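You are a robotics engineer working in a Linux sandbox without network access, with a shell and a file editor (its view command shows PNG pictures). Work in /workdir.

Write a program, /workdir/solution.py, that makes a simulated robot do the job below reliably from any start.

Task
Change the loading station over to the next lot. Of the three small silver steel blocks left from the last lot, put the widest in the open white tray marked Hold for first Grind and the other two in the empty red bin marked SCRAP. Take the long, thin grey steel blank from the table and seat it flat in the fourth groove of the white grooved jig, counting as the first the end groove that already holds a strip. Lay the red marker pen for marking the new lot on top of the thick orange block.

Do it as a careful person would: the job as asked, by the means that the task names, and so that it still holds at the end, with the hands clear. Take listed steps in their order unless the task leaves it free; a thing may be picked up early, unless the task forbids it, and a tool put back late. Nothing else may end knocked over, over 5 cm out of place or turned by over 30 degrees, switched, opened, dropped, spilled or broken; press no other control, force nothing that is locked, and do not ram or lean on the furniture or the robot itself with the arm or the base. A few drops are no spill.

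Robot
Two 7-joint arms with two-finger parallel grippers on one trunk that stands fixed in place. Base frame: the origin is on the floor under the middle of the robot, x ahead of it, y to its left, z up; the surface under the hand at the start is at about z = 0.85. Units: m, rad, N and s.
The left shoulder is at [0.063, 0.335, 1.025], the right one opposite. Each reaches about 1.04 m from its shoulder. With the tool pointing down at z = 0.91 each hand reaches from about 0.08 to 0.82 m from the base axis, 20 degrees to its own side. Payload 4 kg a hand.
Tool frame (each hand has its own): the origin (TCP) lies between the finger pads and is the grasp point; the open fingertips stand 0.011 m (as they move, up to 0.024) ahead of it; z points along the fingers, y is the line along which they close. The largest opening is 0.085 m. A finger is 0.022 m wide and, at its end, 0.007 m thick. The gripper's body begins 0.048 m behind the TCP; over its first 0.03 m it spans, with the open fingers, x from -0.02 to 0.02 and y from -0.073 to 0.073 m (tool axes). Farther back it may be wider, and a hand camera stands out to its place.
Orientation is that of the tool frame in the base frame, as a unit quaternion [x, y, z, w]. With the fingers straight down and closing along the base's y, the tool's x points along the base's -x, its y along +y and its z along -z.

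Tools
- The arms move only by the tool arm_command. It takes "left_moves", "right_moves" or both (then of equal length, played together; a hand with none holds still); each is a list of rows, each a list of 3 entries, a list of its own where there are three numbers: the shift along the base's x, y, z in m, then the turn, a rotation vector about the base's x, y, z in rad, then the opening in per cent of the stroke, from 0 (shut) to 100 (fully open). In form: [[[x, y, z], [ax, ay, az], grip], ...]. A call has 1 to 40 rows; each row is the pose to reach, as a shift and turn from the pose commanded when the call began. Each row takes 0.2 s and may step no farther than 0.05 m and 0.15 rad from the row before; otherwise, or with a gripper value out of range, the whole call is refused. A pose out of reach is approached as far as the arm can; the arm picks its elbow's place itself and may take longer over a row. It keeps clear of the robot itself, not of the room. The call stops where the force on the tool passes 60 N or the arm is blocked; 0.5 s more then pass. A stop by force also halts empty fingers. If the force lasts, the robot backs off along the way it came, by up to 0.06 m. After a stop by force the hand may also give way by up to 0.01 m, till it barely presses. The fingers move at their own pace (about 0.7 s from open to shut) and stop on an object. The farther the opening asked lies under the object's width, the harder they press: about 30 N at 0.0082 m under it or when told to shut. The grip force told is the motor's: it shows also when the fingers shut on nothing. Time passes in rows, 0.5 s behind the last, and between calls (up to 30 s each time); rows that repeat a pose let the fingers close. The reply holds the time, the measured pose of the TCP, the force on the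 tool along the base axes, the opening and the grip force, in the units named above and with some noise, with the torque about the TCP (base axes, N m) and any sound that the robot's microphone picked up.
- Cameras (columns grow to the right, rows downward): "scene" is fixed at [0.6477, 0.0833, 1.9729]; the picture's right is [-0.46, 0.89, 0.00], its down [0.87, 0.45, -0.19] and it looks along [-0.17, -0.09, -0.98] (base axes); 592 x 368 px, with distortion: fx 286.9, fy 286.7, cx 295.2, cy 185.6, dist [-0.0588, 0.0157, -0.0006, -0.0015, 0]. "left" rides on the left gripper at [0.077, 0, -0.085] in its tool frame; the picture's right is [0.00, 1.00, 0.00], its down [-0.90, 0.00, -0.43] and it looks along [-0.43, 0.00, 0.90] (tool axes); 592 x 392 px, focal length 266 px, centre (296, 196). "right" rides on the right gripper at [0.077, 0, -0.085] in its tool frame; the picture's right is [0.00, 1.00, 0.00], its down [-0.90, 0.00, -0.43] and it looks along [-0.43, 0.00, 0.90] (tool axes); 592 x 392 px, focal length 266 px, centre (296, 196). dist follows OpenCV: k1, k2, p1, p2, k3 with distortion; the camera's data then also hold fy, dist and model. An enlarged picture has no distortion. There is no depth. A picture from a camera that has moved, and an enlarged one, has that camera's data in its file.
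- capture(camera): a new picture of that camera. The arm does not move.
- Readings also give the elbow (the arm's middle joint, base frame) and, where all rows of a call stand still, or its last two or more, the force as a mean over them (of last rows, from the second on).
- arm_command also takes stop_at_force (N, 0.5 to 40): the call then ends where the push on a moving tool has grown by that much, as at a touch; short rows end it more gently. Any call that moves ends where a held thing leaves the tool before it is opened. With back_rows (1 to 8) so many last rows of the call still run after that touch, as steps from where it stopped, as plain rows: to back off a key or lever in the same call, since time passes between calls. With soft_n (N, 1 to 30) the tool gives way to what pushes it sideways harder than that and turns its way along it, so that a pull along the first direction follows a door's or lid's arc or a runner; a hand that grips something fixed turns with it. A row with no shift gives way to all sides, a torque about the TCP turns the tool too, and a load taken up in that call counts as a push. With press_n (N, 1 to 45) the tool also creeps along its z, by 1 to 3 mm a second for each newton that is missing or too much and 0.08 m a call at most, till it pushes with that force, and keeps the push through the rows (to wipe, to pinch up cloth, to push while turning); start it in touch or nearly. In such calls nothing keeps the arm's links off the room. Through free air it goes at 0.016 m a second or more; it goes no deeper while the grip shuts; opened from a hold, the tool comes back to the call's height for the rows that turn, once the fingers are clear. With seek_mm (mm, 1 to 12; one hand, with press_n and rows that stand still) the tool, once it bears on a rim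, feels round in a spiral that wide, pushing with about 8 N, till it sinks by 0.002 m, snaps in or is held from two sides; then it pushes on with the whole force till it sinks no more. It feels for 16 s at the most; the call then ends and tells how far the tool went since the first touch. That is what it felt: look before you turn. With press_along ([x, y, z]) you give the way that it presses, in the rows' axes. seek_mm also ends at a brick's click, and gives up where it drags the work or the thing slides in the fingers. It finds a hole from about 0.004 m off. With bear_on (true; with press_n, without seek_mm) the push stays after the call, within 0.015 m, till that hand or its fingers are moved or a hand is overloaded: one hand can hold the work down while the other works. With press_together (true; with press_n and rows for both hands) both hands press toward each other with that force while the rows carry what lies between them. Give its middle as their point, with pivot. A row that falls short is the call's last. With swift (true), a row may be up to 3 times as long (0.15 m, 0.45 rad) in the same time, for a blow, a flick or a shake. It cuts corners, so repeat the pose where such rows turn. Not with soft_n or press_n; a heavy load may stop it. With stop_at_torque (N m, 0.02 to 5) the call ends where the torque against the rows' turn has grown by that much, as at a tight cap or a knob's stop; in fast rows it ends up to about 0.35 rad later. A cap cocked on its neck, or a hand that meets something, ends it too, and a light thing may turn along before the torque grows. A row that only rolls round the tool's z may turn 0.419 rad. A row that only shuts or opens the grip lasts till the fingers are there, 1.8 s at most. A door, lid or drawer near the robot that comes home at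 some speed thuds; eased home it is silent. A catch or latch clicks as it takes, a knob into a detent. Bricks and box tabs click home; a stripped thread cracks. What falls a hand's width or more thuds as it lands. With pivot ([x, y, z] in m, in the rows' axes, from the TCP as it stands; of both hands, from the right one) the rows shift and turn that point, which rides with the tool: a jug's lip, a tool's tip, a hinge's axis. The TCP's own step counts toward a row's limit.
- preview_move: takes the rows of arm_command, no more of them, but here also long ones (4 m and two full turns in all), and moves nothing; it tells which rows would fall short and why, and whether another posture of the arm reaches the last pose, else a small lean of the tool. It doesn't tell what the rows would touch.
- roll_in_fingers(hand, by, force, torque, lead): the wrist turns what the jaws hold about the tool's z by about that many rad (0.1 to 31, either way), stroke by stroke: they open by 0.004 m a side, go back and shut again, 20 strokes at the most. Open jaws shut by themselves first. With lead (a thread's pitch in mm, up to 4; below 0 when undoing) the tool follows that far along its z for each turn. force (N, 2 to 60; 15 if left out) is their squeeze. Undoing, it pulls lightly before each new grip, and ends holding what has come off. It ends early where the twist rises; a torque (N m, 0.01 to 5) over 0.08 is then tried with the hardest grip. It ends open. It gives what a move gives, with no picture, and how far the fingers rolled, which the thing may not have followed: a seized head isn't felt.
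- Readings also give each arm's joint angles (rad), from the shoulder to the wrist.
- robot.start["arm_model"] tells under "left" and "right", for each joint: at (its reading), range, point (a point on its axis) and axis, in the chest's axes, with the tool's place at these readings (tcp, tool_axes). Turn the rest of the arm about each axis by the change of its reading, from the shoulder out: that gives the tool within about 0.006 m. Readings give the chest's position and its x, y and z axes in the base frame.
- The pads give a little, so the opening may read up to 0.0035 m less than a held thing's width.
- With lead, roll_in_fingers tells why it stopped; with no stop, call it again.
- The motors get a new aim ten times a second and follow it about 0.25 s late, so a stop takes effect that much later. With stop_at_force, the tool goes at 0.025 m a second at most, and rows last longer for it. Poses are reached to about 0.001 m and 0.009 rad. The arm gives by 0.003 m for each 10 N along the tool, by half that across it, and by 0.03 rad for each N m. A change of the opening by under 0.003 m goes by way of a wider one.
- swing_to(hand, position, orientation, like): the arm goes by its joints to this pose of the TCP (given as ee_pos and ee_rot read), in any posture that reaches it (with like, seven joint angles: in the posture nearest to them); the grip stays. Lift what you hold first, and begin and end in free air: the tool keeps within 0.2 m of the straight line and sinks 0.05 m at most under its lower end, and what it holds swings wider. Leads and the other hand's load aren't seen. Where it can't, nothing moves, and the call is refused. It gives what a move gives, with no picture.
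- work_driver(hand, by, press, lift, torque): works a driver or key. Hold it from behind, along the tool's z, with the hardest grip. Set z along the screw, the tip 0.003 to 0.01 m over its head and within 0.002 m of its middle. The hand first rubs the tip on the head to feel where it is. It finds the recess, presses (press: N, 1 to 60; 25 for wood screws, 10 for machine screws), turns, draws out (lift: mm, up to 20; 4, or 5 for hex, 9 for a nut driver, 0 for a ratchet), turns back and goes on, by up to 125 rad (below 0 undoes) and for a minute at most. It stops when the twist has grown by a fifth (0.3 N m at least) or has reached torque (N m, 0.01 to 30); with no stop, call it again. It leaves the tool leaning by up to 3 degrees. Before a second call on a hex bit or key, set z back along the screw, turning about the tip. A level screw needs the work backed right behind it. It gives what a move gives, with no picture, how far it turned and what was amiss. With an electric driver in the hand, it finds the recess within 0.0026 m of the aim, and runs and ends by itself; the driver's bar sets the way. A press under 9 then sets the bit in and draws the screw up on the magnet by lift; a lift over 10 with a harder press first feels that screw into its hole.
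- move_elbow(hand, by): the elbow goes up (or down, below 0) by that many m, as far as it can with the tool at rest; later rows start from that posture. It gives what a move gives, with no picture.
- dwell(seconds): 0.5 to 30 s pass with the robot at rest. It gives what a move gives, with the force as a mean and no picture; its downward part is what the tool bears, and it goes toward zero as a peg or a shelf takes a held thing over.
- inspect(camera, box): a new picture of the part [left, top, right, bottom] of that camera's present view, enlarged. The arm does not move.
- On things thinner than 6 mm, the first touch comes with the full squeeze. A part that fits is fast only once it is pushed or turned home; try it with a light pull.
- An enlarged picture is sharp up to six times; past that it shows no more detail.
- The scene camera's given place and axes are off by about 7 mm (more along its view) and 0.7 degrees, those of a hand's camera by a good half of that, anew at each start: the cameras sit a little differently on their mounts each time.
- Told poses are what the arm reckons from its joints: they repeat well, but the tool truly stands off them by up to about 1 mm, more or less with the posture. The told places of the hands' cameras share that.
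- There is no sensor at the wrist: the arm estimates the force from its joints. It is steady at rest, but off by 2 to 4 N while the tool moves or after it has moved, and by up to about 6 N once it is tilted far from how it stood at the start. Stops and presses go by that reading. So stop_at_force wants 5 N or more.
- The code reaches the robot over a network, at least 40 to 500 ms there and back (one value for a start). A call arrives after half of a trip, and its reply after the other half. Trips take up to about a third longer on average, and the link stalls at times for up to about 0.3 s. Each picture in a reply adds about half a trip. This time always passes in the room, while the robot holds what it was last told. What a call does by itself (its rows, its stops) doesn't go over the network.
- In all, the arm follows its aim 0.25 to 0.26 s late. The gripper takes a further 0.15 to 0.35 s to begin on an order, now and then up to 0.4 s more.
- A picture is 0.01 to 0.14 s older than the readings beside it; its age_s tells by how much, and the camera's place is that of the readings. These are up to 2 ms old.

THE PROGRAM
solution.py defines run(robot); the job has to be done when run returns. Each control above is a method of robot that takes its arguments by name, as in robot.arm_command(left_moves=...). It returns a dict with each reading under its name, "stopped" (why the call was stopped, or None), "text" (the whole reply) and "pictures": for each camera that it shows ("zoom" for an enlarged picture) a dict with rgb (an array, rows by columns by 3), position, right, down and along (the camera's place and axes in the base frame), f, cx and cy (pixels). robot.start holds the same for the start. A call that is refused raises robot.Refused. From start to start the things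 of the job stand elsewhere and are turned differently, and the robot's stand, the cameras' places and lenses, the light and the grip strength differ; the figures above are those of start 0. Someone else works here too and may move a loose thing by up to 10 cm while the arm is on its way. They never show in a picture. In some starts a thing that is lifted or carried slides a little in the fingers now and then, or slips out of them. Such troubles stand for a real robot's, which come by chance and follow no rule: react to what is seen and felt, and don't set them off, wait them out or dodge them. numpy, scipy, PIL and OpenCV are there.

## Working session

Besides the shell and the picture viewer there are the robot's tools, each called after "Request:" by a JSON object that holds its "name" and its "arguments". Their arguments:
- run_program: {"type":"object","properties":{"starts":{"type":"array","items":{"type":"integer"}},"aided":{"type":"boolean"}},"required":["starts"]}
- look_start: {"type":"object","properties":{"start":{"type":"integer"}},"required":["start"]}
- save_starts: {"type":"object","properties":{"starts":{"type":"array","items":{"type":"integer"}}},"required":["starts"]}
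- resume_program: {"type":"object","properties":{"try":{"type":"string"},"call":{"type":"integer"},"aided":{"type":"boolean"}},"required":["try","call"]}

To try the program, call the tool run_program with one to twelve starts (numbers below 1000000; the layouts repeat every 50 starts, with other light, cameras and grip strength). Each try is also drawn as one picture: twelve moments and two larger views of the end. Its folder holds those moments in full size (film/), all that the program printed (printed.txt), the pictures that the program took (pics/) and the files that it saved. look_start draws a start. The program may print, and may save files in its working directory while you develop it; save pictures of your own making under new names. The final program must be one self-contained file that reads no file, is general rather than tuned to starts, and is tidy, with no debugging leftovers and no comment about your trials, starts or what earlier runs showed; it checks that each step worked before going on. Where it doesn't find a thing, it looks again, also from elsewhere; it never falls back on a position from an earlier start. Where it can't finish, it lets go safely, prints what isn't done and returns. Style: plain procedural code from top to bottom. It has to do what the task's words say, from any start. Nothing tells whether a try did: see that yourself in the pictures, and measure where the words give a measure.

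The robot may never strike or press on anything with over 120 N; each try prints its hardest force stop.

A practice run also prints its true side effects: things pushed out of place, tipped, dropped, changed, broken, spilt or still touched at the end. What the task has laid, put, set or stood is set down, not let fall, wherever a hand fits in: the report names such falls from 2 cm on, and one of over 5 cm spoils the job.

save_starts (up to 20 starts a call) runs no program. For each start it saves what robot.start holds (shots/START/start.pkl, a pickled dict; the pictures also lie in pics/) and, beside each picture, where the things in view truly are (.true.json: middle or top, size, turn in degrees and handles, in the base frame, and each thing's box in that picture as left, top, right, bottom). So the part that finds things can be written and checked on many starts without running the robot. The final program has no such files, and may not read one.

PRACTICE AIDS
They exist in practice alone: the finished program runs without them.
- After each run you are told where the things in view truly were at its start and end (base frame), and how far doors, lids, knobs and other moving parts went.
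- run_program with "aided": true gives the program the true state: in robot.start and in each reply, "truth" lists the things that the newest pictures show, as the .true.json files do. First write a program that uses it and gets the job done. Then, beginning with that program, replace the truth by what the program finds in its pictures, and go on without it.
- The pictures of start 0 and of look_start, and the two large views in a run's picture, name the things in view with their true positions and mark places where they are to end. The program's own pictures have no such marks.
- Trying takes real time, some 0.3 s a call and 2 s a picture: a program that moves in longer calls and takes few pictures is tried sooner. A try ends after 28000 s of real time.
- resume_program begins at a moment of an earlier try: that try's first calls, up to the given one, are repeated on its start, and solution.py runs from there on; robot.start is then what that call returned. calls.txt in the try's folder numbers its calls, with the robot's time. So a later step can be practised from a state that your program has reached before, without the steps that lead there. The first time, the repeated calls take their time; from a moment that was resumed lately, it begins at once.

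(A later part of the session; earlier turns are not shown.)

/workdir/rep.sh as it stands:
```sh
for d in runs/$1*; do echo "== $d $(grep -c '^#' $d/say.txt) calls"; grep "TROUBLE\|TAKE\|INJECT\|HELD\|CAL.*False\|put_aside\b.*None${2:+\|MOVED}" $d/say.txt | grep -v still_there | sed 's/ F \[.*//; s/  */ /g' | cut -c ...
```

```bash
cd /workdir; ./rep.sh 043 1; cat p_shapes.py; grep -n "TAKE" runs/043_start35/say.txt
```

```text
== runs/043_start35 358 calls
 TAKE block 20 table [0.609 0.16 0.566] true [0.609 0.161 0.559 0.85 0.859 0. ]
 TAKE block 10 table [ 0.392 -0.333 2.113] true [ 0.391 -0.333 2.112 0.85 0.859 0. ]
 TAKE block 5 table [ 0.41 -0.2 0.971] true [ 0.41 -0.2 0.96 0.85 0.859 0. ]
 TROUBLE RuntimeError('the right hand did not get through: out of reach')
 TAKE block 10 table [ 0.409 -0.198 0.971] true [ 0.706 -0.262 0.017 0.854 0.863 0. ]
 TAKE block 10 table [ 0.411 -0.198 0.957] true [ 0.706 -0.262 0.017 0.854 0.863 0. ]
 STEP ['block 10', 'block 5'] TROUBLE found no block
 TAKE blank table [ 0.315 -0.022 1.719] true [ 0.314 -0.022 1.71 0.85 0.852 0. ]
 HELD [ 1.82 -0.15 -0.69] plan [3. 0. 0.] true [ 1.97 0.06 -0.46]
 TAKE marker table [0.53 0.146 1.161] true [0.531 0.145 1.169 0.85 0.868 0. ]
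== runs/043_start38 176 calls
 TAKE block 20 table [0.608 0.268 1.004] true [ 0.608 0.267 -2.129 0.85 0.859 0. ]
 TAKE block 10 table [ 0.415 -0.24 1.871] true [ 0.415 -0.24 1.868 0.85 0.859 0. ]
 TROUBLE RuntimeError('the right hand did not get through: out of reach')
 MOVED block 10 [ 0.415 -0.24 1.868] [ 0.406 -0.235 1.868]
 TAKE block 10 table [ 0.407 -0.235 1.871] true [ 0.406 -0.235 1.868 0.85 0.86 90. ]
 TAKE block 5 table [ 0.403 -0.178 0.347] true [ 0.403 -0.178 0.349 0.85 0.859 0. ]
 TAKE blank table [0.538 0.127 0.108] true [ 0.538 0.127 -3.037 0.85 0.852 0. ]
 RESULT put_aside None
 TROUBLE RuntimeError('the hand cannot get at its place')
 MOVED blank [ 0.538 0.127 -3.037] [ 0.352 0.003 -1.588]
 TAKE blank table [0.352 0.003 1.553] true [ 0.352 0.003 -1.588 0.85 0.852 0. ]
 HELD [2.75 1.21 1.03] plan [3. 0. 0.] true [ 1.67 0.66 -0.23]
 TAKE marker table [0.413 0.213 2.701] true [0.414 0.213 2.705 0.85 0.868 0. ]
== runs/043_start85 510 calls
 TAKE block 20 table [0.61 0.161 0.552] true [0.609 0.161 0.559 0.85 0.859 0. ]
 TAKE block 10 table [ 0.391 -0.334 2.109] true [ 0.391 -0.333 2.112 0.85 0.859 0. ]
 TAKE block 5 table [ 0.409 -0.2 0.957] true [ 0.41 -0.2 0.96 0.85 0.859 0. ]
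 TAKE block 10 table [ 0.413 -0.201 0.971] true [ 0.711 -0.301 -0.017 0.854 0.863 0. ]
 TAKE block 10 table [ 0.414 -0.2 0.971] true [ 0.711 -0.301 -0.017 0.854 0.863 0. ]
 TAKE block 5 table [0.696 0.069 0.157] true [ 0.412 -0.202 0.96 0.85 0.855 90. ]
 TROUBLE RuntimeError('the fingers did not close on it')
 STEP ['block 10', 'block 5'] TROUBLE found no block
 TAKE blank table [ 0.313 -0.022 1.708] true [ 0.314 -0.022 1.71 0.85 0.852 0. ]
 HELD [ 3.99 -0.03 -0.46] plan [3. 0. 0.] true [2.21 0.4 0.23]
 TAKE marker table [0.531 0.146 1.153] true [0.531 0.145 1.169 0.85 0.868 0. ]
== runs/043_start88 171 calls
 TAKE block 20 table [0.609 0.267 1.004] true [ 0.608 0.267 -2.129 0.85 0.859 0. ]
 TAKE block 10 table [ 0.413 -0.24 1.871] true [ 0.415 -0.24 1.868 0.85 0.859 0. ]
 MOVED block 10 [ 0.415 -0.24 1.868] [ 0.41 -0.242 1.815]
 TAKE block 10 table [ 0.409 -0.242 1.814] true [ 0.41 -0.242 1.815 0.85 0.86 90. ]
 TAKE block 5 table [ 0.402 -0.178 0.343] true [ 0.403 -0.178 0.349 0.85 0.859 0. ]
 TAKE blank table [0.537 0.127 0.111] true [ 0.538 0.127 -3.037 0.85 0.852 0. ]
 RESULT put_aside None
 TROUBLE RuntimeError('the hand cannot get at its place')
 MOVED blank [ 0.538 0.127 -3.037] [ 0.351 0.005 -1.571]
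 TAKE blank table [0.349 0.005 1.568] true [ 0.351 0.005 -1.571 0.85 0.852 0. ]
 HELD [ 5.07 -0.29 -0.57] plan [3. 0. 0.] true [ 3.28 -0.55 -0.12]
 TAKE marker table [0.414 0.212 2.699] true [0.414 0.213 2.705 0.85 0.868 0. ]
"""Changes the loading station over to the next lot. Units: m, rad, N."""
from itertools import product

import cv2
import numpy as np
from scipy.ndimage import gaussian_filter1d, maximum_filter1d
from scipy.optimize import least_squares
from scipy.spatial.transform import Rotation

TABLE = 0.85
GROOVE_FLOOR = TABLE + 0.051
PITCH = 0.0355          # from groove to groove
MOUNT_ERROR = np.array([0.003, 0.003, 0.006, 0.005, 0.005, 0.005])


# ---------------------------------------------------------------- what the things look like
# Each thing has its own frame: x along it, z up from what it stands on. The jig's frame lies in
# the middle of the fourth groove from the closed end of the cross channel, with y toward that end.
# A leaning blank is known by its lower end; its frame is the one it would have if it lay flat.

def mirrored(layer, x, y, length, breadth):
    """A part of a shape together with its mirror images."""
    return [(layer, a, b, length, breadth) for a in {x, -x} for b in {y, -y}]


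def loop(length, width, z, corner=0.001):
    """The four edges of a level rectangle, anticlockwise, without its corners."""
    x, y = length / 2, width / 2
    return [((-x + corner, -y, z), (x - corner, -y, z)), ((x, -y + corner, z), (x, y - corner, z)),
            ((x - corner, y, z), (-x + corner, y, z)), ((-x, y - corner, z), (-x, -y + corner, z))]


def steel_bar(length, width, height, step, least, zoom, gaps):
    return {"size": (length, width, height), "cell": 0.001, "step": step, "period": 180, "apart": 0.012,
            "parts": mirrored("side", length / 4, width / 2, length / 2 - 0.004, 0)
            + mirrored("end", length / 2, 0, 0, width - 0.003)
            + mirrored("no side", length / 2 + 0.011, width / 2, 0.004, 0)
            + mirrored("calm", 0, width / 2 + 0.009, length, 0.004)
            + mirrored("plain", length / 4, 0, length / 2, width - 0.003),
            "level": height, "least": least, "sure": 0.48, "gaps": gaps,
            "view turn": 0, "view height": 0.1, "zoom": zoom}


def groove_edges():
    """The upper edges of the jig's grooves and cross channel, with the brighter top on their left."""
    edges = []
    for y in PITCH * np.arange(-4, 4):
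        for near, far in ((0.016, 0.085), (-0.085, -0.016)):
            edges += [((far, y - 0.0075), (near, y - 0.0075)), ((near, y + 0.0075), (far, y + 0.0075))]
        edges += [((0.0888, y + 0.005), (0.0888, y - 0.005)), ((-0.0888, y - 0.005), (-0.0888, y + 0.005))]
        if -4.5 * PITCH < y - PITCH < 0.5 * PITCH:
            edges += [((0.0115, y - 0.011), (0.0115, y - 0.025)), ((-0.0115, y - 0.025), (-0.0115, y - 0.011))]
    return [((*a, 0.056), (*b, 0.056)) for a, b in edges]


NARROW, WIDE = [148, 76, 444, 272], [92, 10, 500, 280]
SHAPES = {
    "block 20": steel_bar(0.035, 0.020, 0.009, 6, 0.28, NARROW, [(0.018, 0.0215), (0.033, 0.0365), (0.0078, 0.0095)]),
    "block 10": steel_bar(0.035, 0.010, 0.009, 6, 0.28, NARROW, [(0.0035, 0.011), (0.033, 0.0365)]),
    "block 5": steel_bar(0.035, 0.005, 0.009, 6, 0.28, NARROW, [(0.0035, 0.011), (0.033, 0.0365)]),
    "blank": steel_bar(0.172, 0.012, 0.002, 1.5, 0.36, WIDE, [(0.0117, 0.0135)]),
    "leaning blank": {
        **steel_bar(0.172, 0.012, 0.002, 3, 0.36, WIDE, [(0.008, 0.0135)]), "period": 360, "apart": 0.04,
        "parts": [("side", x, y, 0.022, 0) for x in (-0.073, -0.049) for y in (-0.006, 0.006)]
        + [("no side", -0.097, y, 0.004, 0) for y in (-0.006, 0.006)]
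        + [("end", -0.086, 0, 0, 0.009), ("plain", -0.061, 0, 0.05, 0.009)]},
    "marker": {
        "size": (0.135, 0.018, 0.018), "level": 0.009, "cell": 0.002, "step": 3, "period": 360, "apart": 0.03,
        "parts": [("red", 0.034, 0, 0.016, 0.008), ("red", 0.055, 0, 0.016, 0.008),
                  ("warm", -0.064, 0, 0.004, 0.008), ("plain", -0.048, 0, 0.02, 0.008),
                  ("plain", 0.004, 0, 0.02, 0.008), ("end", 0.0675, 0, 0, 0.008),
                  ("side", 0.045, 0.009, 0.036, 0), ("side", 0.045, -0.009, 0.036, 0)],
        "edges": loop(0.135, 0.018, 0.009, 0.004), "reach": (0.005, 0.003, 0.002),
        "least": 0.55, "sure": 0.68, "gaps": [(0.014, 0.024)], "view turn": 0, "view height": 0.1, "zoom": WIDE},
    "orange block": {
        "size": (0.198, 0.079, 0.05), "level": 0.05, "cell": 0.003, "step": 3, "period": 180, "apart": 0.05,
        "parts": mirrored("orange", 0.05, 0.02, 0.09, 0.034)
        + mirrored("side", 0.05, 0.0395, 0.09, 0) + mirrored("end", 0.099, 0, 0, 0.07),
        "corners": [(x, y, z) for x in (-0.099, 0.099) for y in (-0.0395, 0.0395) for z in (0, 0.05)],
        "above": 0, "layer": "warm", "sign": 1, "reach": (0.02, 0.008, 0.003),
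        "least": 0.5, "sure": 0.6, "view turn": np.pi / 2, "view height": 0.11, "zoom": None},
    "bin": {
        "size": (0.302, 0.102, 0.115), "level": 0.115, "cell": 0.004, "step": 4, "period": 360, "apart": 0.05,
        "parts": [("red", x, y, 0.075, 0.04) for x in (-0.06, 0.02, 0.105) for y in (-0.025, 0.025)]
        + [("side", x, y, 0.11, 0) for x in (-0.035, 0.085) for y in (-0.05, 0.05)],
        "corners": [(x, y, z) for y in (-0.051, 0.051)
                    for x, z in ((0.151, 0), (0.151, 0.115), (-0.098, 0.115), (-0.151, 0.062), (-0.13, 0))],
        "above": 0.05, "layer": "red", "sign": 1, "reach": (0.04, 0.025, 0.01, 0.004),
        "least": 0.5, "sure": 0.6, "view turn": np.pi / 2, "view height": 0.06, "zoom": None},
    "tray": {
        "size": (0.26, 0.174, 0.052), "level": 0.052, "cell": 0.0025, "step": 2, "period": 180, "apart": 0.05,
        "parts": mirrored("side rim", 0.06, 0.0848, 0.11, 0) + mirrored("end rim", 0.1275, 0.04, 0, 0.07)
        + mirrored("plain", 0.06, 0, 0.11, 0.15) + [("calm", 0, 0, 0.16, 0.08)],
        "edges": loop(0.26, 0.174, 0.052, 0.012) + [(b, a) for a, b in loop(0.251, 0.165, 0.052, 0.008)],
        "sign": 1, "reach": (0.006, 0.003, 0.002),
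        "least": 0.55, "sure": 0.68, "view turn": np.pi / 2, "view height": 0.11, "zoom": None},
    "jig": {
        "size": (0.198, 0.345, 0.056), "level": 0.056, "cell": 0.0025, "step": 2, "period": 360, "apart": 0.02,
        "parts": [("warm", 0, y, 0.016, 0.01) for y in (-0.155, -0.145, -0.1, -0.05, 0.034, 0.042, 0.05)]
        + [("plain", 0, y, 0.016, 0.005) for y in (0.072, 0.079, 0.086)] + mirrored("plain", 0.06, 0, 0.05, 0.24)
        + mirrored("plain", 0.024, 0.04, 0.006, 0.08) + [("plain", x, -0.12, 0.006, 0.06) for x in (-0.024, 0.024)],
        "edges": groove_edges(), "sign": 1, "reach": (0.006, 0.003, 0.0015, 0.001),
        "least": 0.6, "sure": 0.75, "view turn": 0, "view height": 0.11, "zoom": None},
}
BLOCKS = ("block 20", "block 10", "block 5")
STEEL = BLOCKS + ("blank", "leaning blank")
LARGE = ("jig", "orange block", "bin", "tray")


41:   TAKE block 20 table [0.609 0.16  0.566] true [0.609 0.161 0.559 0.85  0.859 0.   ]
71:   TAKE block 10 table [ 0.392 -0.333  2.113] true [ 0.391 -0.333  2.112  0.85   0.859  0.   ]
103:   TAKE block 5 table [ 0.41  -0.2    0.971] true [ 0.41  -0.2    0.96   0.85   0.859  0.   ]
121:   TAKE block 10 table [ 0.409 -0.198  0.971] true [ 0.706 -0.262  0.017  0.854  0.863  0.   ]
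136:   TAKE block 10 table [ 0.411 -0.198  0.957] true [ 0.706 -0.262  0.017  0.854  0.863  0.   ]
489:   TAKE blank table [ 0.315 -0.022  1.719] true [ 0.314 -0.022  1.71   0.85   0.852  0.   ]
524:   TAKE marker table [0.53  0.146 1.161] true [0.531 0.145 1.169 0.85  0.868 0.   ]
```

```bash
cd /workdir; cat p_find.py; cat d_spy.py
```

```text
# ---------------------------------------------------------------- finding the things

# From where the table is searched, in the frame of the jig's first place.
LOOKOUTS = [(-0.12, -0.1), (-0.12, 0.14), (-0.12, 0.36), (0.06, 0.36), (0.06, 0.1), (0.08, -0.1), (0.22, 0.44)]
TABLE_EDGE = -0.24

# Where the search for the large things begins, in the same frame.
NEIGHBOURS = [("bin", 0.17, -0.07, np.pi / 2), ("orange block", 0.02, 0.18, 0), ("tray", 0.28, 0.42, np.pi / 2)]

# What a small thing can lie on, and how high that is.
SURFACES = {"table": TABLE, "jig": TABLE + 0.056, "orange block": TABLE + 0.05,
            "tray": TABLE + 0.0035, "bin": TABLE + 0.0035}


def own_parts(cell, hand):
    """The corners of the fingers and of the load, which the hand's camera sees."""
    stance, half, load = cell[hand]["stance"], cell[hand]["gap"] / 2, cell[hand]["load"]
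    tips = 1.8 * (2 * half) ** 2
    parts = [[(0.013, half - 0.002, half + 0.012, tips - 0.002), (0.015, half - 0.002, half + 0.02, tips + 0.04)],
             [(0.021, half, half + 0.03, tips + 0.034), (0.021, 0, 0.08, 0.09)]]
    bodies = [[(x, side * y, z) for width, inner, outer, z in part for x in (-width, width) for y in (inner, outer)]
              for part in parts for side in (-1, 1)]
    if load:
        bodies.append(load_points(load, 0.003, SHAPES[load["name"]]["level"]))
    return [stance[:3] + hand_turn(stance).apply(body) for body in bodies]


def box_corners(box):
    pose, length, width, top = box
    return place(pose, [(x, y, z) for x in (-length, length) for y in (-width, width) for z in (TABLE, top)])


def table_cover(cell):
    """The corners of the large things, whose edges must not be taken for a small thing's."""
    fixed = [box_corners(box) for box in boxes(cell, leave_out=cell["things"])]
    return fixed + [np.vstack([box_corners(box) for box in solids(name, pose)])
                    for name, pose in cell["things"].items() if name in LARGE]


def look(cell, hand, box=None):
    if box is None:
        picture = cell["robot"].capture(camera=hand)["pictures"][hand]
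    else:
        picture = cell["robot"].inspect(camera=hand, box=box)["pictures"]["zoom"]
    return masked(make_view(picture, cell[hand]["mount"]), own_parts(cell, hand))


def holder(cell):
    """The hand that holds something, if one does."""
    return next((hand for hand in SIDE if cell[hand]["load"]), None)


def hands_for(*points):
    """Both hands, first the one that has less far to reach."""
    return sorted(SIDE, key=lambda hand: max(np.linalg.norm(point[:2] - shoulder(hand)[:2]) for point in points))


def go_over(cell, hands, point, height, yaws, ahead=0.0):
    """Takes the first of the hands that can to where its camera looks at the point, and tells which."""
    for hand in [holder(cell)] if holder(cell) else hands:
        away = outward(hand, point)
        options = [(np.r_[point[:2] + ahead * heading(yaw + turn) - (height + more) * np.sin(tilt) * away,
                          point[2] + (height + more) * np.cos(tilt), yaw + turn, tilt * away],
                    0.03 * abs(tilt) + 0.04 * abs(turn) + 0.3 * more)
                   for yaw in yaws for turn in (0, -0.25, 0.25, -0.5, 0.5)
                   for tilt in (0, 0.15, -0.15, 0.3, -0.3, 0.45) for more in (0, 0.05)]
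        opening = cell[hand]["opening"] if cell[hand]["load"] else STROKE
        stance = best_stance(cell, hand, options, hand_points(opening, cell[hand]["load"]), 0.012)
        if stance is not None:
            use(cell, hand)
            cell[hand]["opening"] = opening
            travel(cell, hand, stance)
            return hand
    return None


def lies_within(cell, surface, point, margin=0.0):
    if surface == "table":
        return local(cell["station"], point)[0] > TABLE_EDGE
    if surface == "jig":
        pose, *half, _ = solids("jig", cell["things"]["jig"])[0]
    else:
        pose, half = cell["things"][surface], np.divide(SHAPES[surface]["size"][:2], 2)
    return (abs(local(pose, point)) + margin < half).all()


def kind_of(names):
    """The shapes that a picture is matched to: a block is told from the others by fitting all three."""
    return BLOCKS if names[0] in BLOCKS else names[:1]


def leaning_blanks(cell, view, centre, half):
    """Matches for a blank with one end on the table and the other on a known thing; a pose ends with the slope."""
    matches, along = [], np.arange(0.02, 0.175, 0.002)
    for score, name, pose in search(masked(view, table_cover(cell)), ["leaning blank"], centre, half):
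        sharp, pose, slope = fit_leaning(view, pose)
        line = place(pose, np.c_[along - SHAPES[name]["size"][0] / 2, 0 * along, 0 * along])
        prop = max(np.arctan((abs(local(box, line)) - 0.003 < size).all(1) * (top - TABLE) / along).max()
                   for box, *size, top in boxes(cell, STEEL))
        if 0 < prop < 0.72 and abs(slope - prop) < 0.2:
            matches.append((0.8 * sharp * score, name, np.r_[pose, (slope + prop) / 2]))
    return matches


def seen_near(cell, view, names, centre, half, surface):
    """The things of the names' kind that a view shows on a surface, the surest first, as (score, name, pose).

    Small things that are surely there are noted as being in the hands' way."""
    if names[0] == "jig":
        # What has fallen on the jig can spoil the search, but hardly the fit of its many edges.
        pose, share = fit(view, "jig", cell["things"]["jig"])
        return best_apart([(share, "jig", pose)] + detect(view, names, centre, half), 0.02, 8)
    if names[0] in LARGE:
        return detect(view, names, centre, half)
    if surface != "table" and not lies_within(cell, surface, centre, -max(half)):
        return []
    cover = table_cover(cell) if surface == "table" else []
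    matches = detect(masked(view, cover), kind_of(names), centre, half, SURFACES[surface])
    matches = [match for match in matches if lies_within(cell, surface, match[2])]
    if surface == "table" and "blank" in names and not any(score > SHAPES["blank"]["sure"] for score, _, _ in matches):
        matches = best_apart(matches + leaning_blanks(cell, view, centre, half), 0, 8)
    for score, name, pose in matches[::-1]:
        if surface == "table" and name != "leaning blank" and score > SHAPES[name]["sure"]:
            cell["things"][name] = pose
    return matches


def look_closely(cell, hands, names, match, surface, other_side=False):
    """Looks at a match from just above, and follows it till it is squarely in view. Gives it anew, or None."""
    _, name, pose = match
    shape, side = SHAPES[name], cell["view yaw"] + np.pi
    for _ in range(3):
        yaw = wrapped(pose[2] + shape["view turn"], side, np.pi)
        hand = go_over(cell, hands, np.r_[pose[:2], SURFACES[surface] + shape["size"][2]], shape["view height"],
                       [yaw] if other_side else [yaw, yaw + np.pi], 0.03 * (name in LARGE))
        if hand is None:
            return None
        cell["view yaw"] = cell[hand]["stance"][3]
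        matches = seen_near(cell, look(cell, hand, shape["zoom"]), names, pose, (0.13, 0.13), surface)
        matches = [match for match in matches if match[1] in names and match[0] > shape["least"]]
        if not matches:
            return None
        match = max(matches, key=lambda match: match[0] - 3 * min(np.linalg.norm(match[2][:2] - pose[:2]), 0.04))
        if alike(match[2], pose, 0.025, 0.3):
            return match
        pose = match[2]
    return None


def confirm(cell, hands, names, match, surface):
    """Makes sure of a match from close by, and from the other side too where it is faint."""
    match = look_closely(cell, hands, names, match, surface)
    if match is None or match[0] > SHAPES[match[1]]["sure"]:
        return match
    second = look_closely(cell, hands, names, match, surface, other_side=True)
    if second is None or second[0] > SHAPES[match[1]]["sure"]:
        return second
    x, y, turn = abs(relative(match[2], second[2]))
    same = y < 0.004 and turn < 0.1 and x < 0.1 * SHAPES[match[1]]["size"][0]
    return max(match, second, key=lambda match: match[0]) if same else None


def near_any(pose, places, distance):
    return sum(np.linalg.norm(pose[:2] - other[:2]) < distance for other in places)


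def jig_views(cell):
    """Three views that between them show the jig's top and what may stick out over it, each with the jig's pose."""
    jig, views = cell["things"]["jig"], []
    for x, y, turn in ((0, 0.02, np.pi), (0, -0.04, 0), (-0.07, 0.04, 0)):
        if not go_over(cell, ["right"], place(jig, [x, y, SURFACES["jig"]]), 0.13, [jig[2] + turn]):
            break
        view = look(cell, "right")
        views.append((view, fit(view, "jig", jig)[0]))
    return views


def least_change(changes, name, pose, base):
    """How much the top of a steel thing differs from what was there before, in the view where it does so least."""
    top = [(x, y, 1) for x in np.linspace(-0.45, 0.45, 20) for y in (-0.3, 0, 0.3)]
    points = place(pose, np.multiply(top, SHAPES[name]["size"]) + [0, 0, base])
    shown = [sample(change["grey"], project(change, points))[in_view(change, project(change, points), 1)]
             for change in changes]
    return min((np.median(abs(values)) for values in shown if len(values) > 20), default=0)


def steel_on_jig(cell, names):
    """Matches for steel things on the jig, where it looks different from how it did before the job began."""
    changes = [difference(*now, *bare, SURFACES["jig"]) for now, bare in zip(jig_views(cell), cell["bare jig"])]
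    matches = [(score * ramp(least_change(changes, name, pose, base), 0.01, 0.05), name, pose)
               for change in changes for base in (SURFACES["jig"], GROOVE_FLOOR)
               for score, name, pose in detect(change, kind_of(names), cell["things"]["jig"], (0.11, 0.18), base)
               if name in names and lies_within(cell, "jig", pose)]
    return best_apart(matches, 0.012, 8)


def blocks_in_bin(cell, names):
    """Sure matches for blocks on the floor of the bin, looked at over both of its long walls."""
    pose, matches = cell["things"]["bin"], []
    for turn in (np.pi / 2, -np.pi / 2) if names[0] in BLOCKS else ():
        hand = go_over(cell, hands_for(pose), np.r_[pose[:2], TABLE + 0.115], 0.06, [pose[2] + turn], 0.05)
        if hand:
            matches += seen_near(cell, look(cell, hand), names, pose, (0.16, 0.16), "bin")
    return best_apart([match for match in matches if match[1] in names and match[0] > 0.5], 0.012, 8)


def find(cell, names, near, surfaces=("table",), not_at=(), goal=()):
    """Searches for one of the named things, from where it should be outward. Gives name, pose and surface."""
    spots = [near[:2]] + sorted((place(cell["station"], [x, y, 0])[:2] for x, y in LOOKOUTS),
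                                key=lambda spot: np.linalg.norm(spot - near[:2]))
    for yaw in (0, np.pi):
        for surface, matches_on in (("jig", steel_on_jig), ("bin", blocks_in_bin)):
            if names[0] in STEEL and surface in surfaces:
                surfaces = [other for other in surfaces if other != surface]
                for score, name, pose in matches_on(cell, names):
                    if score > SHAPES[name]["least"] and not near_any(pose, not_at, 0.015):
                        return name, pose, surface
        tried = list(not_at)
        for spot in spots:
            hand = go_over(cell, hands_for(spot), np.r_[spot, TABLE], 0.18, [yaw])
            if hand is None:
                continue
            view = look(cell, hand)
            if "marker" not in names:
                seen_near(cell, view, ["marker"], spot, (0.2, 0.25), "table")
            sights = [(match, surface) for surface in surfaces
                      for match in seen_near(cell, view, names, spot, (0.2, 0.25), surface)
                      if match[0] > 0.8 * SHAPES[match[1]]["least"] and not near_any(match[2], tried, 0.015)]
            sights.sort(key=lambda sight: -sight[0][0] * (1 if sight[0][1] in names else 0.4))
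            for match, surface in sights[:3]:
                tried.append(match[2])
                match = confirm(cell, hands_for(match[2], *goal), names, match, surface)
                if match and not near_any(match[2], not_at, 0.015):
                    return match[1], match[2], surface
        surfaces = SURFACES if names[0] not in LARGE else surfaces
    raise LookupError(f"found no {'block' if names[0] in BLOCKS else names[0]}")


def locate(cell, name, guess):
    """Brings the pose of one of the large things up to date."""
    match = confirm(cell, hands_for(guess), [name], (0, name, guess), "table")
    pose = match[2] if match else find(cell, [name], guess)[1]
    cell["things"][name] = np.r_[pose[:2], wrapped(pose[2], guess[2], np.radians(SHAPES[name]["period"]))]


def still_there(cell, view, name):
    """Whether the view shows one of the large things where it is thought to stand."""
    pose = cell["things"][name]
    return any(score > 0.35 and alike(found, pose, 0.008, 0.05)
               for score, _, found in seen_near(cell, view, [name], pose, (0.13, 0.13), "table")[:1])


def calibrate_hand(cell, hand):
    """Shows the jig to a hand's camera from two sides, and so finds how it sits on its mount."""
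    views, poses = [], []
    for turn, shift in ((0, -0.04), (np.pi, 0.02)):
        point = place(cell["things"]["jig"], [0, shift, SURFACES["jig"]])
        if not go_over(cell, [hand], point, 0.12, [wrapped(cell["things"]["jig"][2], 0, np.pi) + turn]):
            return False
        views.append(look(cell, hand))
        matches = search(views[-1], ["jig"], point, (0.15, 0.15), count=3)
        fits = [calibrate(views[-1:], [pose]) for _, _, pose in matches]
        if not fits:
            return False
        poses.append(max(fits, key=lambda fit: fit[2])[1])
    mount, jig, share = calibrate(views, poses)
    if share < 0.7:
        return False
    cell[hand]["mount"], cell["things"]["jig"] = mount, jig
    return True


def wide_views(cell):
    """Views of the table from high up: first from where the hands are, then from other places."""
    for hand in SIDE:
        yield look(cell, hand)
    for x, y in ((0.36, -0.15), (0.45, -0.3), (0.3, 0.05), (0.45, 0.05)):
        move(cell, "left", np.array([0.38, 0.65, 1.1, 1.5, 0, 0]))
        move(cell, "right", np.array([x, y, 1.1, -0.6, 0, 0]))
        yield look(cell, "right")


def face_screws(cell):
    """Turns the orange block's frame so that its screws lie on the side of -y."""
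    pose, view = cell["things"]["orange block"], look(cell, min(SIDE, key=lambda hand: abs(cell[hand]["stance"][1])))
    heads = [place(pose, [(x + dx, y + dy, SURFACES["orange block"] + 0.002) for x in (-0.06, 0.06)
                          for dx in (-0.003, 0, 0.003) for dy in (-0.003, 0, 0.003)]) for y in (-0.01, 0.01)]
    pose[2] += np.pi * np.argmin([colour_along(view, "warm", points).mean() for points in heads])


def survey(cell):
    """Finds the jig, calibrates the hands' cameras on it, and finds the large things round it."""
    for view in wide_views(cell):
        matches = search(view, ["jig"], (0.45, -0.1), (0.25, 0.4), count=3)
        fits = [calibrate([view], [pose]) for _, _, pose in matches]
        _, jig, share = max(fits, key=lambda fit: fit[2], default=(None, None, 0))
        if share > 0.5:
            cell["station"] = cell["things"]["jig"] = jig
            if all(calibrate_hand(cell, hand) or calibrate_hand(cell, hand) for hand in ("left", "right")):
                break
    else:
        raise LookupError("found no jig")
    cell["station"], cell["bare jig"] = cell["things"]["jig"], jig_views(cell)
    for name, x, y, turn in NEIGHBOURS:
        locate(cell, name, np.r_[place(cell["station"], [x, y, 0])[:2], cell["station"][2] + turn])
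        if name == "orange block":
            face_screws(cell)


import pickle, sys, time
NAME={'steel blank':'blank','marker pen':'marker','stop block':'orange block','scrap bin':'bin','parts tray':'tray','fourth jig groove':'jig'}
LOG=[]; OUT=open('say.txt','w'); J={}; TRUE={}
def say(*a): print(*a,file=OUT,flush=True)
def truths(truth):
    T={}
    for t in truth or []:
        if t['name']=='fourth jig groove': J['jig']=np.array(t['top'][:2])
    for t in truth or []:
        n=NAME.get(t['name'])
        if t['name']=='gauge block': n='block %d'%({49:5,54:10,64:20}.get(int(round(sum(t['size'])*1000)),0))
        if n=='tray' and 'jig' in J and np.linalg.norm(np.array(t['centre'][:2])-J['jig']-[0.27,0.42])>0.16: continue
        if n: T[n]=np.r_[t.get('centre',t.get('top'))[:2],np.radians(t['yaw']+(90 if n in('bin','jig','orange block') else 0)),t.get('foot_top_z',[0,0]),t.get('tilt',0)]
    return T
def err(n,p):
    if n not in TRUE: return ''
    d=local(TRUE[n],p)*1000
    return f'err {d[0]:.1f},{d[1]:.1f}mm {np.degrees(wrapped(p[2]-TRUE[n][2],0,np.pi)):.1f}deg'
class Spy:
    def __init__(s,r): s.r=r; s.start=r.start; s.Refused=r.Refused; s.n=0
    def tell(s,r,h,what):
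        s.n+=1
        extra=[l[:70] for l in r['text'].split('\n') if not l.startswith(('left','right','chest','clock','truth'))]
        say(f"#{s.n} {r['clock']} {h[0]} {what}",r[h+'_ee_pos'],'F',r[h+'_contact_force'],'gap',r[h+'_finger_gap'],r[h+'_gripper_force'],'j',np.round(r[h+'_joint angles'],1).tolist(),extra or '')
        return r
    def arm_command(s,**k):
        h='left' if 'left_moves' in k else 'right'
        return s.tell(s.r.arm_command(**k),h,f"{sys._getframe(3).f_code.co_name}/{sys._getframe(4).f_code.co_name}/{sys._getframe(5).f_code.co_name} {len(k[h+'_moves'])}r g{k[h+'_moves'][-1][2]:.0f}")
    def swing_to(s,**k): return s.tell(s.r.swing_to(**k),k['hand'],'SWING')
    def dwell(s,**k): s.n+=1; return s.r.dwell(**k)
    def shot(s,r,cam,key):
        s.n+=1; f=sys._getframe(3); f=f.f_back if f.f_code.co_name=="jig_views" else f; cell=J['cell']
        name=f.f_code.co_name+':'+str(f.f_locals.get('names',f.f_locals.get('target','')))
        T=truths(r.get('truth'))
        for n,p in T.items():
            if n in TRUE and np.linalg.norm(p[:2]-TRUE[n][:2])>0.004 and p[3]<0.8505 and TRUE[n][3]<0.8505: say('   MOVED',n,TRUE[n][:3].round(3),p[:3].round(3))
        TRUE.update(T)
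        LOG.append(dict(name=name,cam=cam,pic=r['pictures'][key],true={n:p.copy() for n,p in TRUE.items()},shown=list(T),things={n:p.copy() for n,p in cell['things'].items()},station=cell.get('station'),
            hand={k:(v.copy() if hasattr(v,'copy') else v) for k,v in cell[cam].items()} if cam in cell else None))
        say(f'#{s.n} PIC {len(LOG)-1} {cam} {name}')
        return r
    def capture(s,**k): return s.shot(s.r.capture(**k),k['camera'],k['camera'])
    def inspect(s,**k): return s.shot(s.r.inspect(**k),k['camera'],'zoom')
_run,_note,_seen,_back,_refit,_cal=run,note_reply,seen_near,back_off,refit_jig,calibrate_hand
def note_reply(cell,reply): J['cell']=cell; _note(cell,reply)
def seen_near(cell,view,names,centre,half,surface):
    t=time.process_time(); m=_seen(cell,view,names,centre,half,surface)
    say(f'   seen {names} on {surface} {time.process_time()-t:.1f}s:',' | '.join(f'{s:.2f} {n} {p.round(3).tolist()} {err(n,p)}' for s,n,p in m[:3]))
    return m
def back_off(cell): say('   TROUBLE',repr(sys.exc_info()[1])); _back(cell)
def refit_jig(cell,view,*a): 
    r=_refit(cell,view,*a); say('   jig',err('jig',cell['things']['jig'])); return r
def calibrate_hand(cell,hand):
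    r=_cal(cell,hand); say('   CAL',hand,r,(cell[hand]['mount']*1000).round(1),err('jig',cell['things']['jig'])); return r
def telling(f):
    def g(*a,**k):
        r=f(*a,**k); say('   RESULT' if r or f.__name__=='put_aside' else '   TROUBLE RESULT',f.__name__,r); return r
    return g
STEPS=[(*s[:-1],telling(s[-1])) for s in STEPS]
put_aside=telling(put_aside); still_there=telling(still_there)
_mb=measure_blank
def measure_blank(view,stance,load):
    r=_mb(view,stance,load)
    say('   HELD',(r*[1000,1000,57.3]).round(2),'plan',(load['pose']*1000).round(1),'true',(relative(stance[[0,1,3]],TRUE['blank'])*[1000,1000,57.3]).round(2) if 'blank' in TRUE else '')
    return r
_play=play
def play(cell,hand,stances,**o):
    try: return _play(cell,hand,stances,**o)
    finally:
        d=cell[hand]['stance']-stances[-1]
        if 0: say('      miss',(np.r_[local([0,0,stances[-1][3]],d),d[2:]]*1000).round(1))
def run(robot):
    TRUE.update(truths(robot.start.get('truth')))
    LOG.extend(dict(name='start',cam=c,pic=p,true=dict(TRUE),shown=list(TRUE),things={},hand=None) for c,p in robot.start['pictures'].items())
    try: _run(Spy(robot))
    finally: pickle.dump(LOG,open('log.pkl','wb'))
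```

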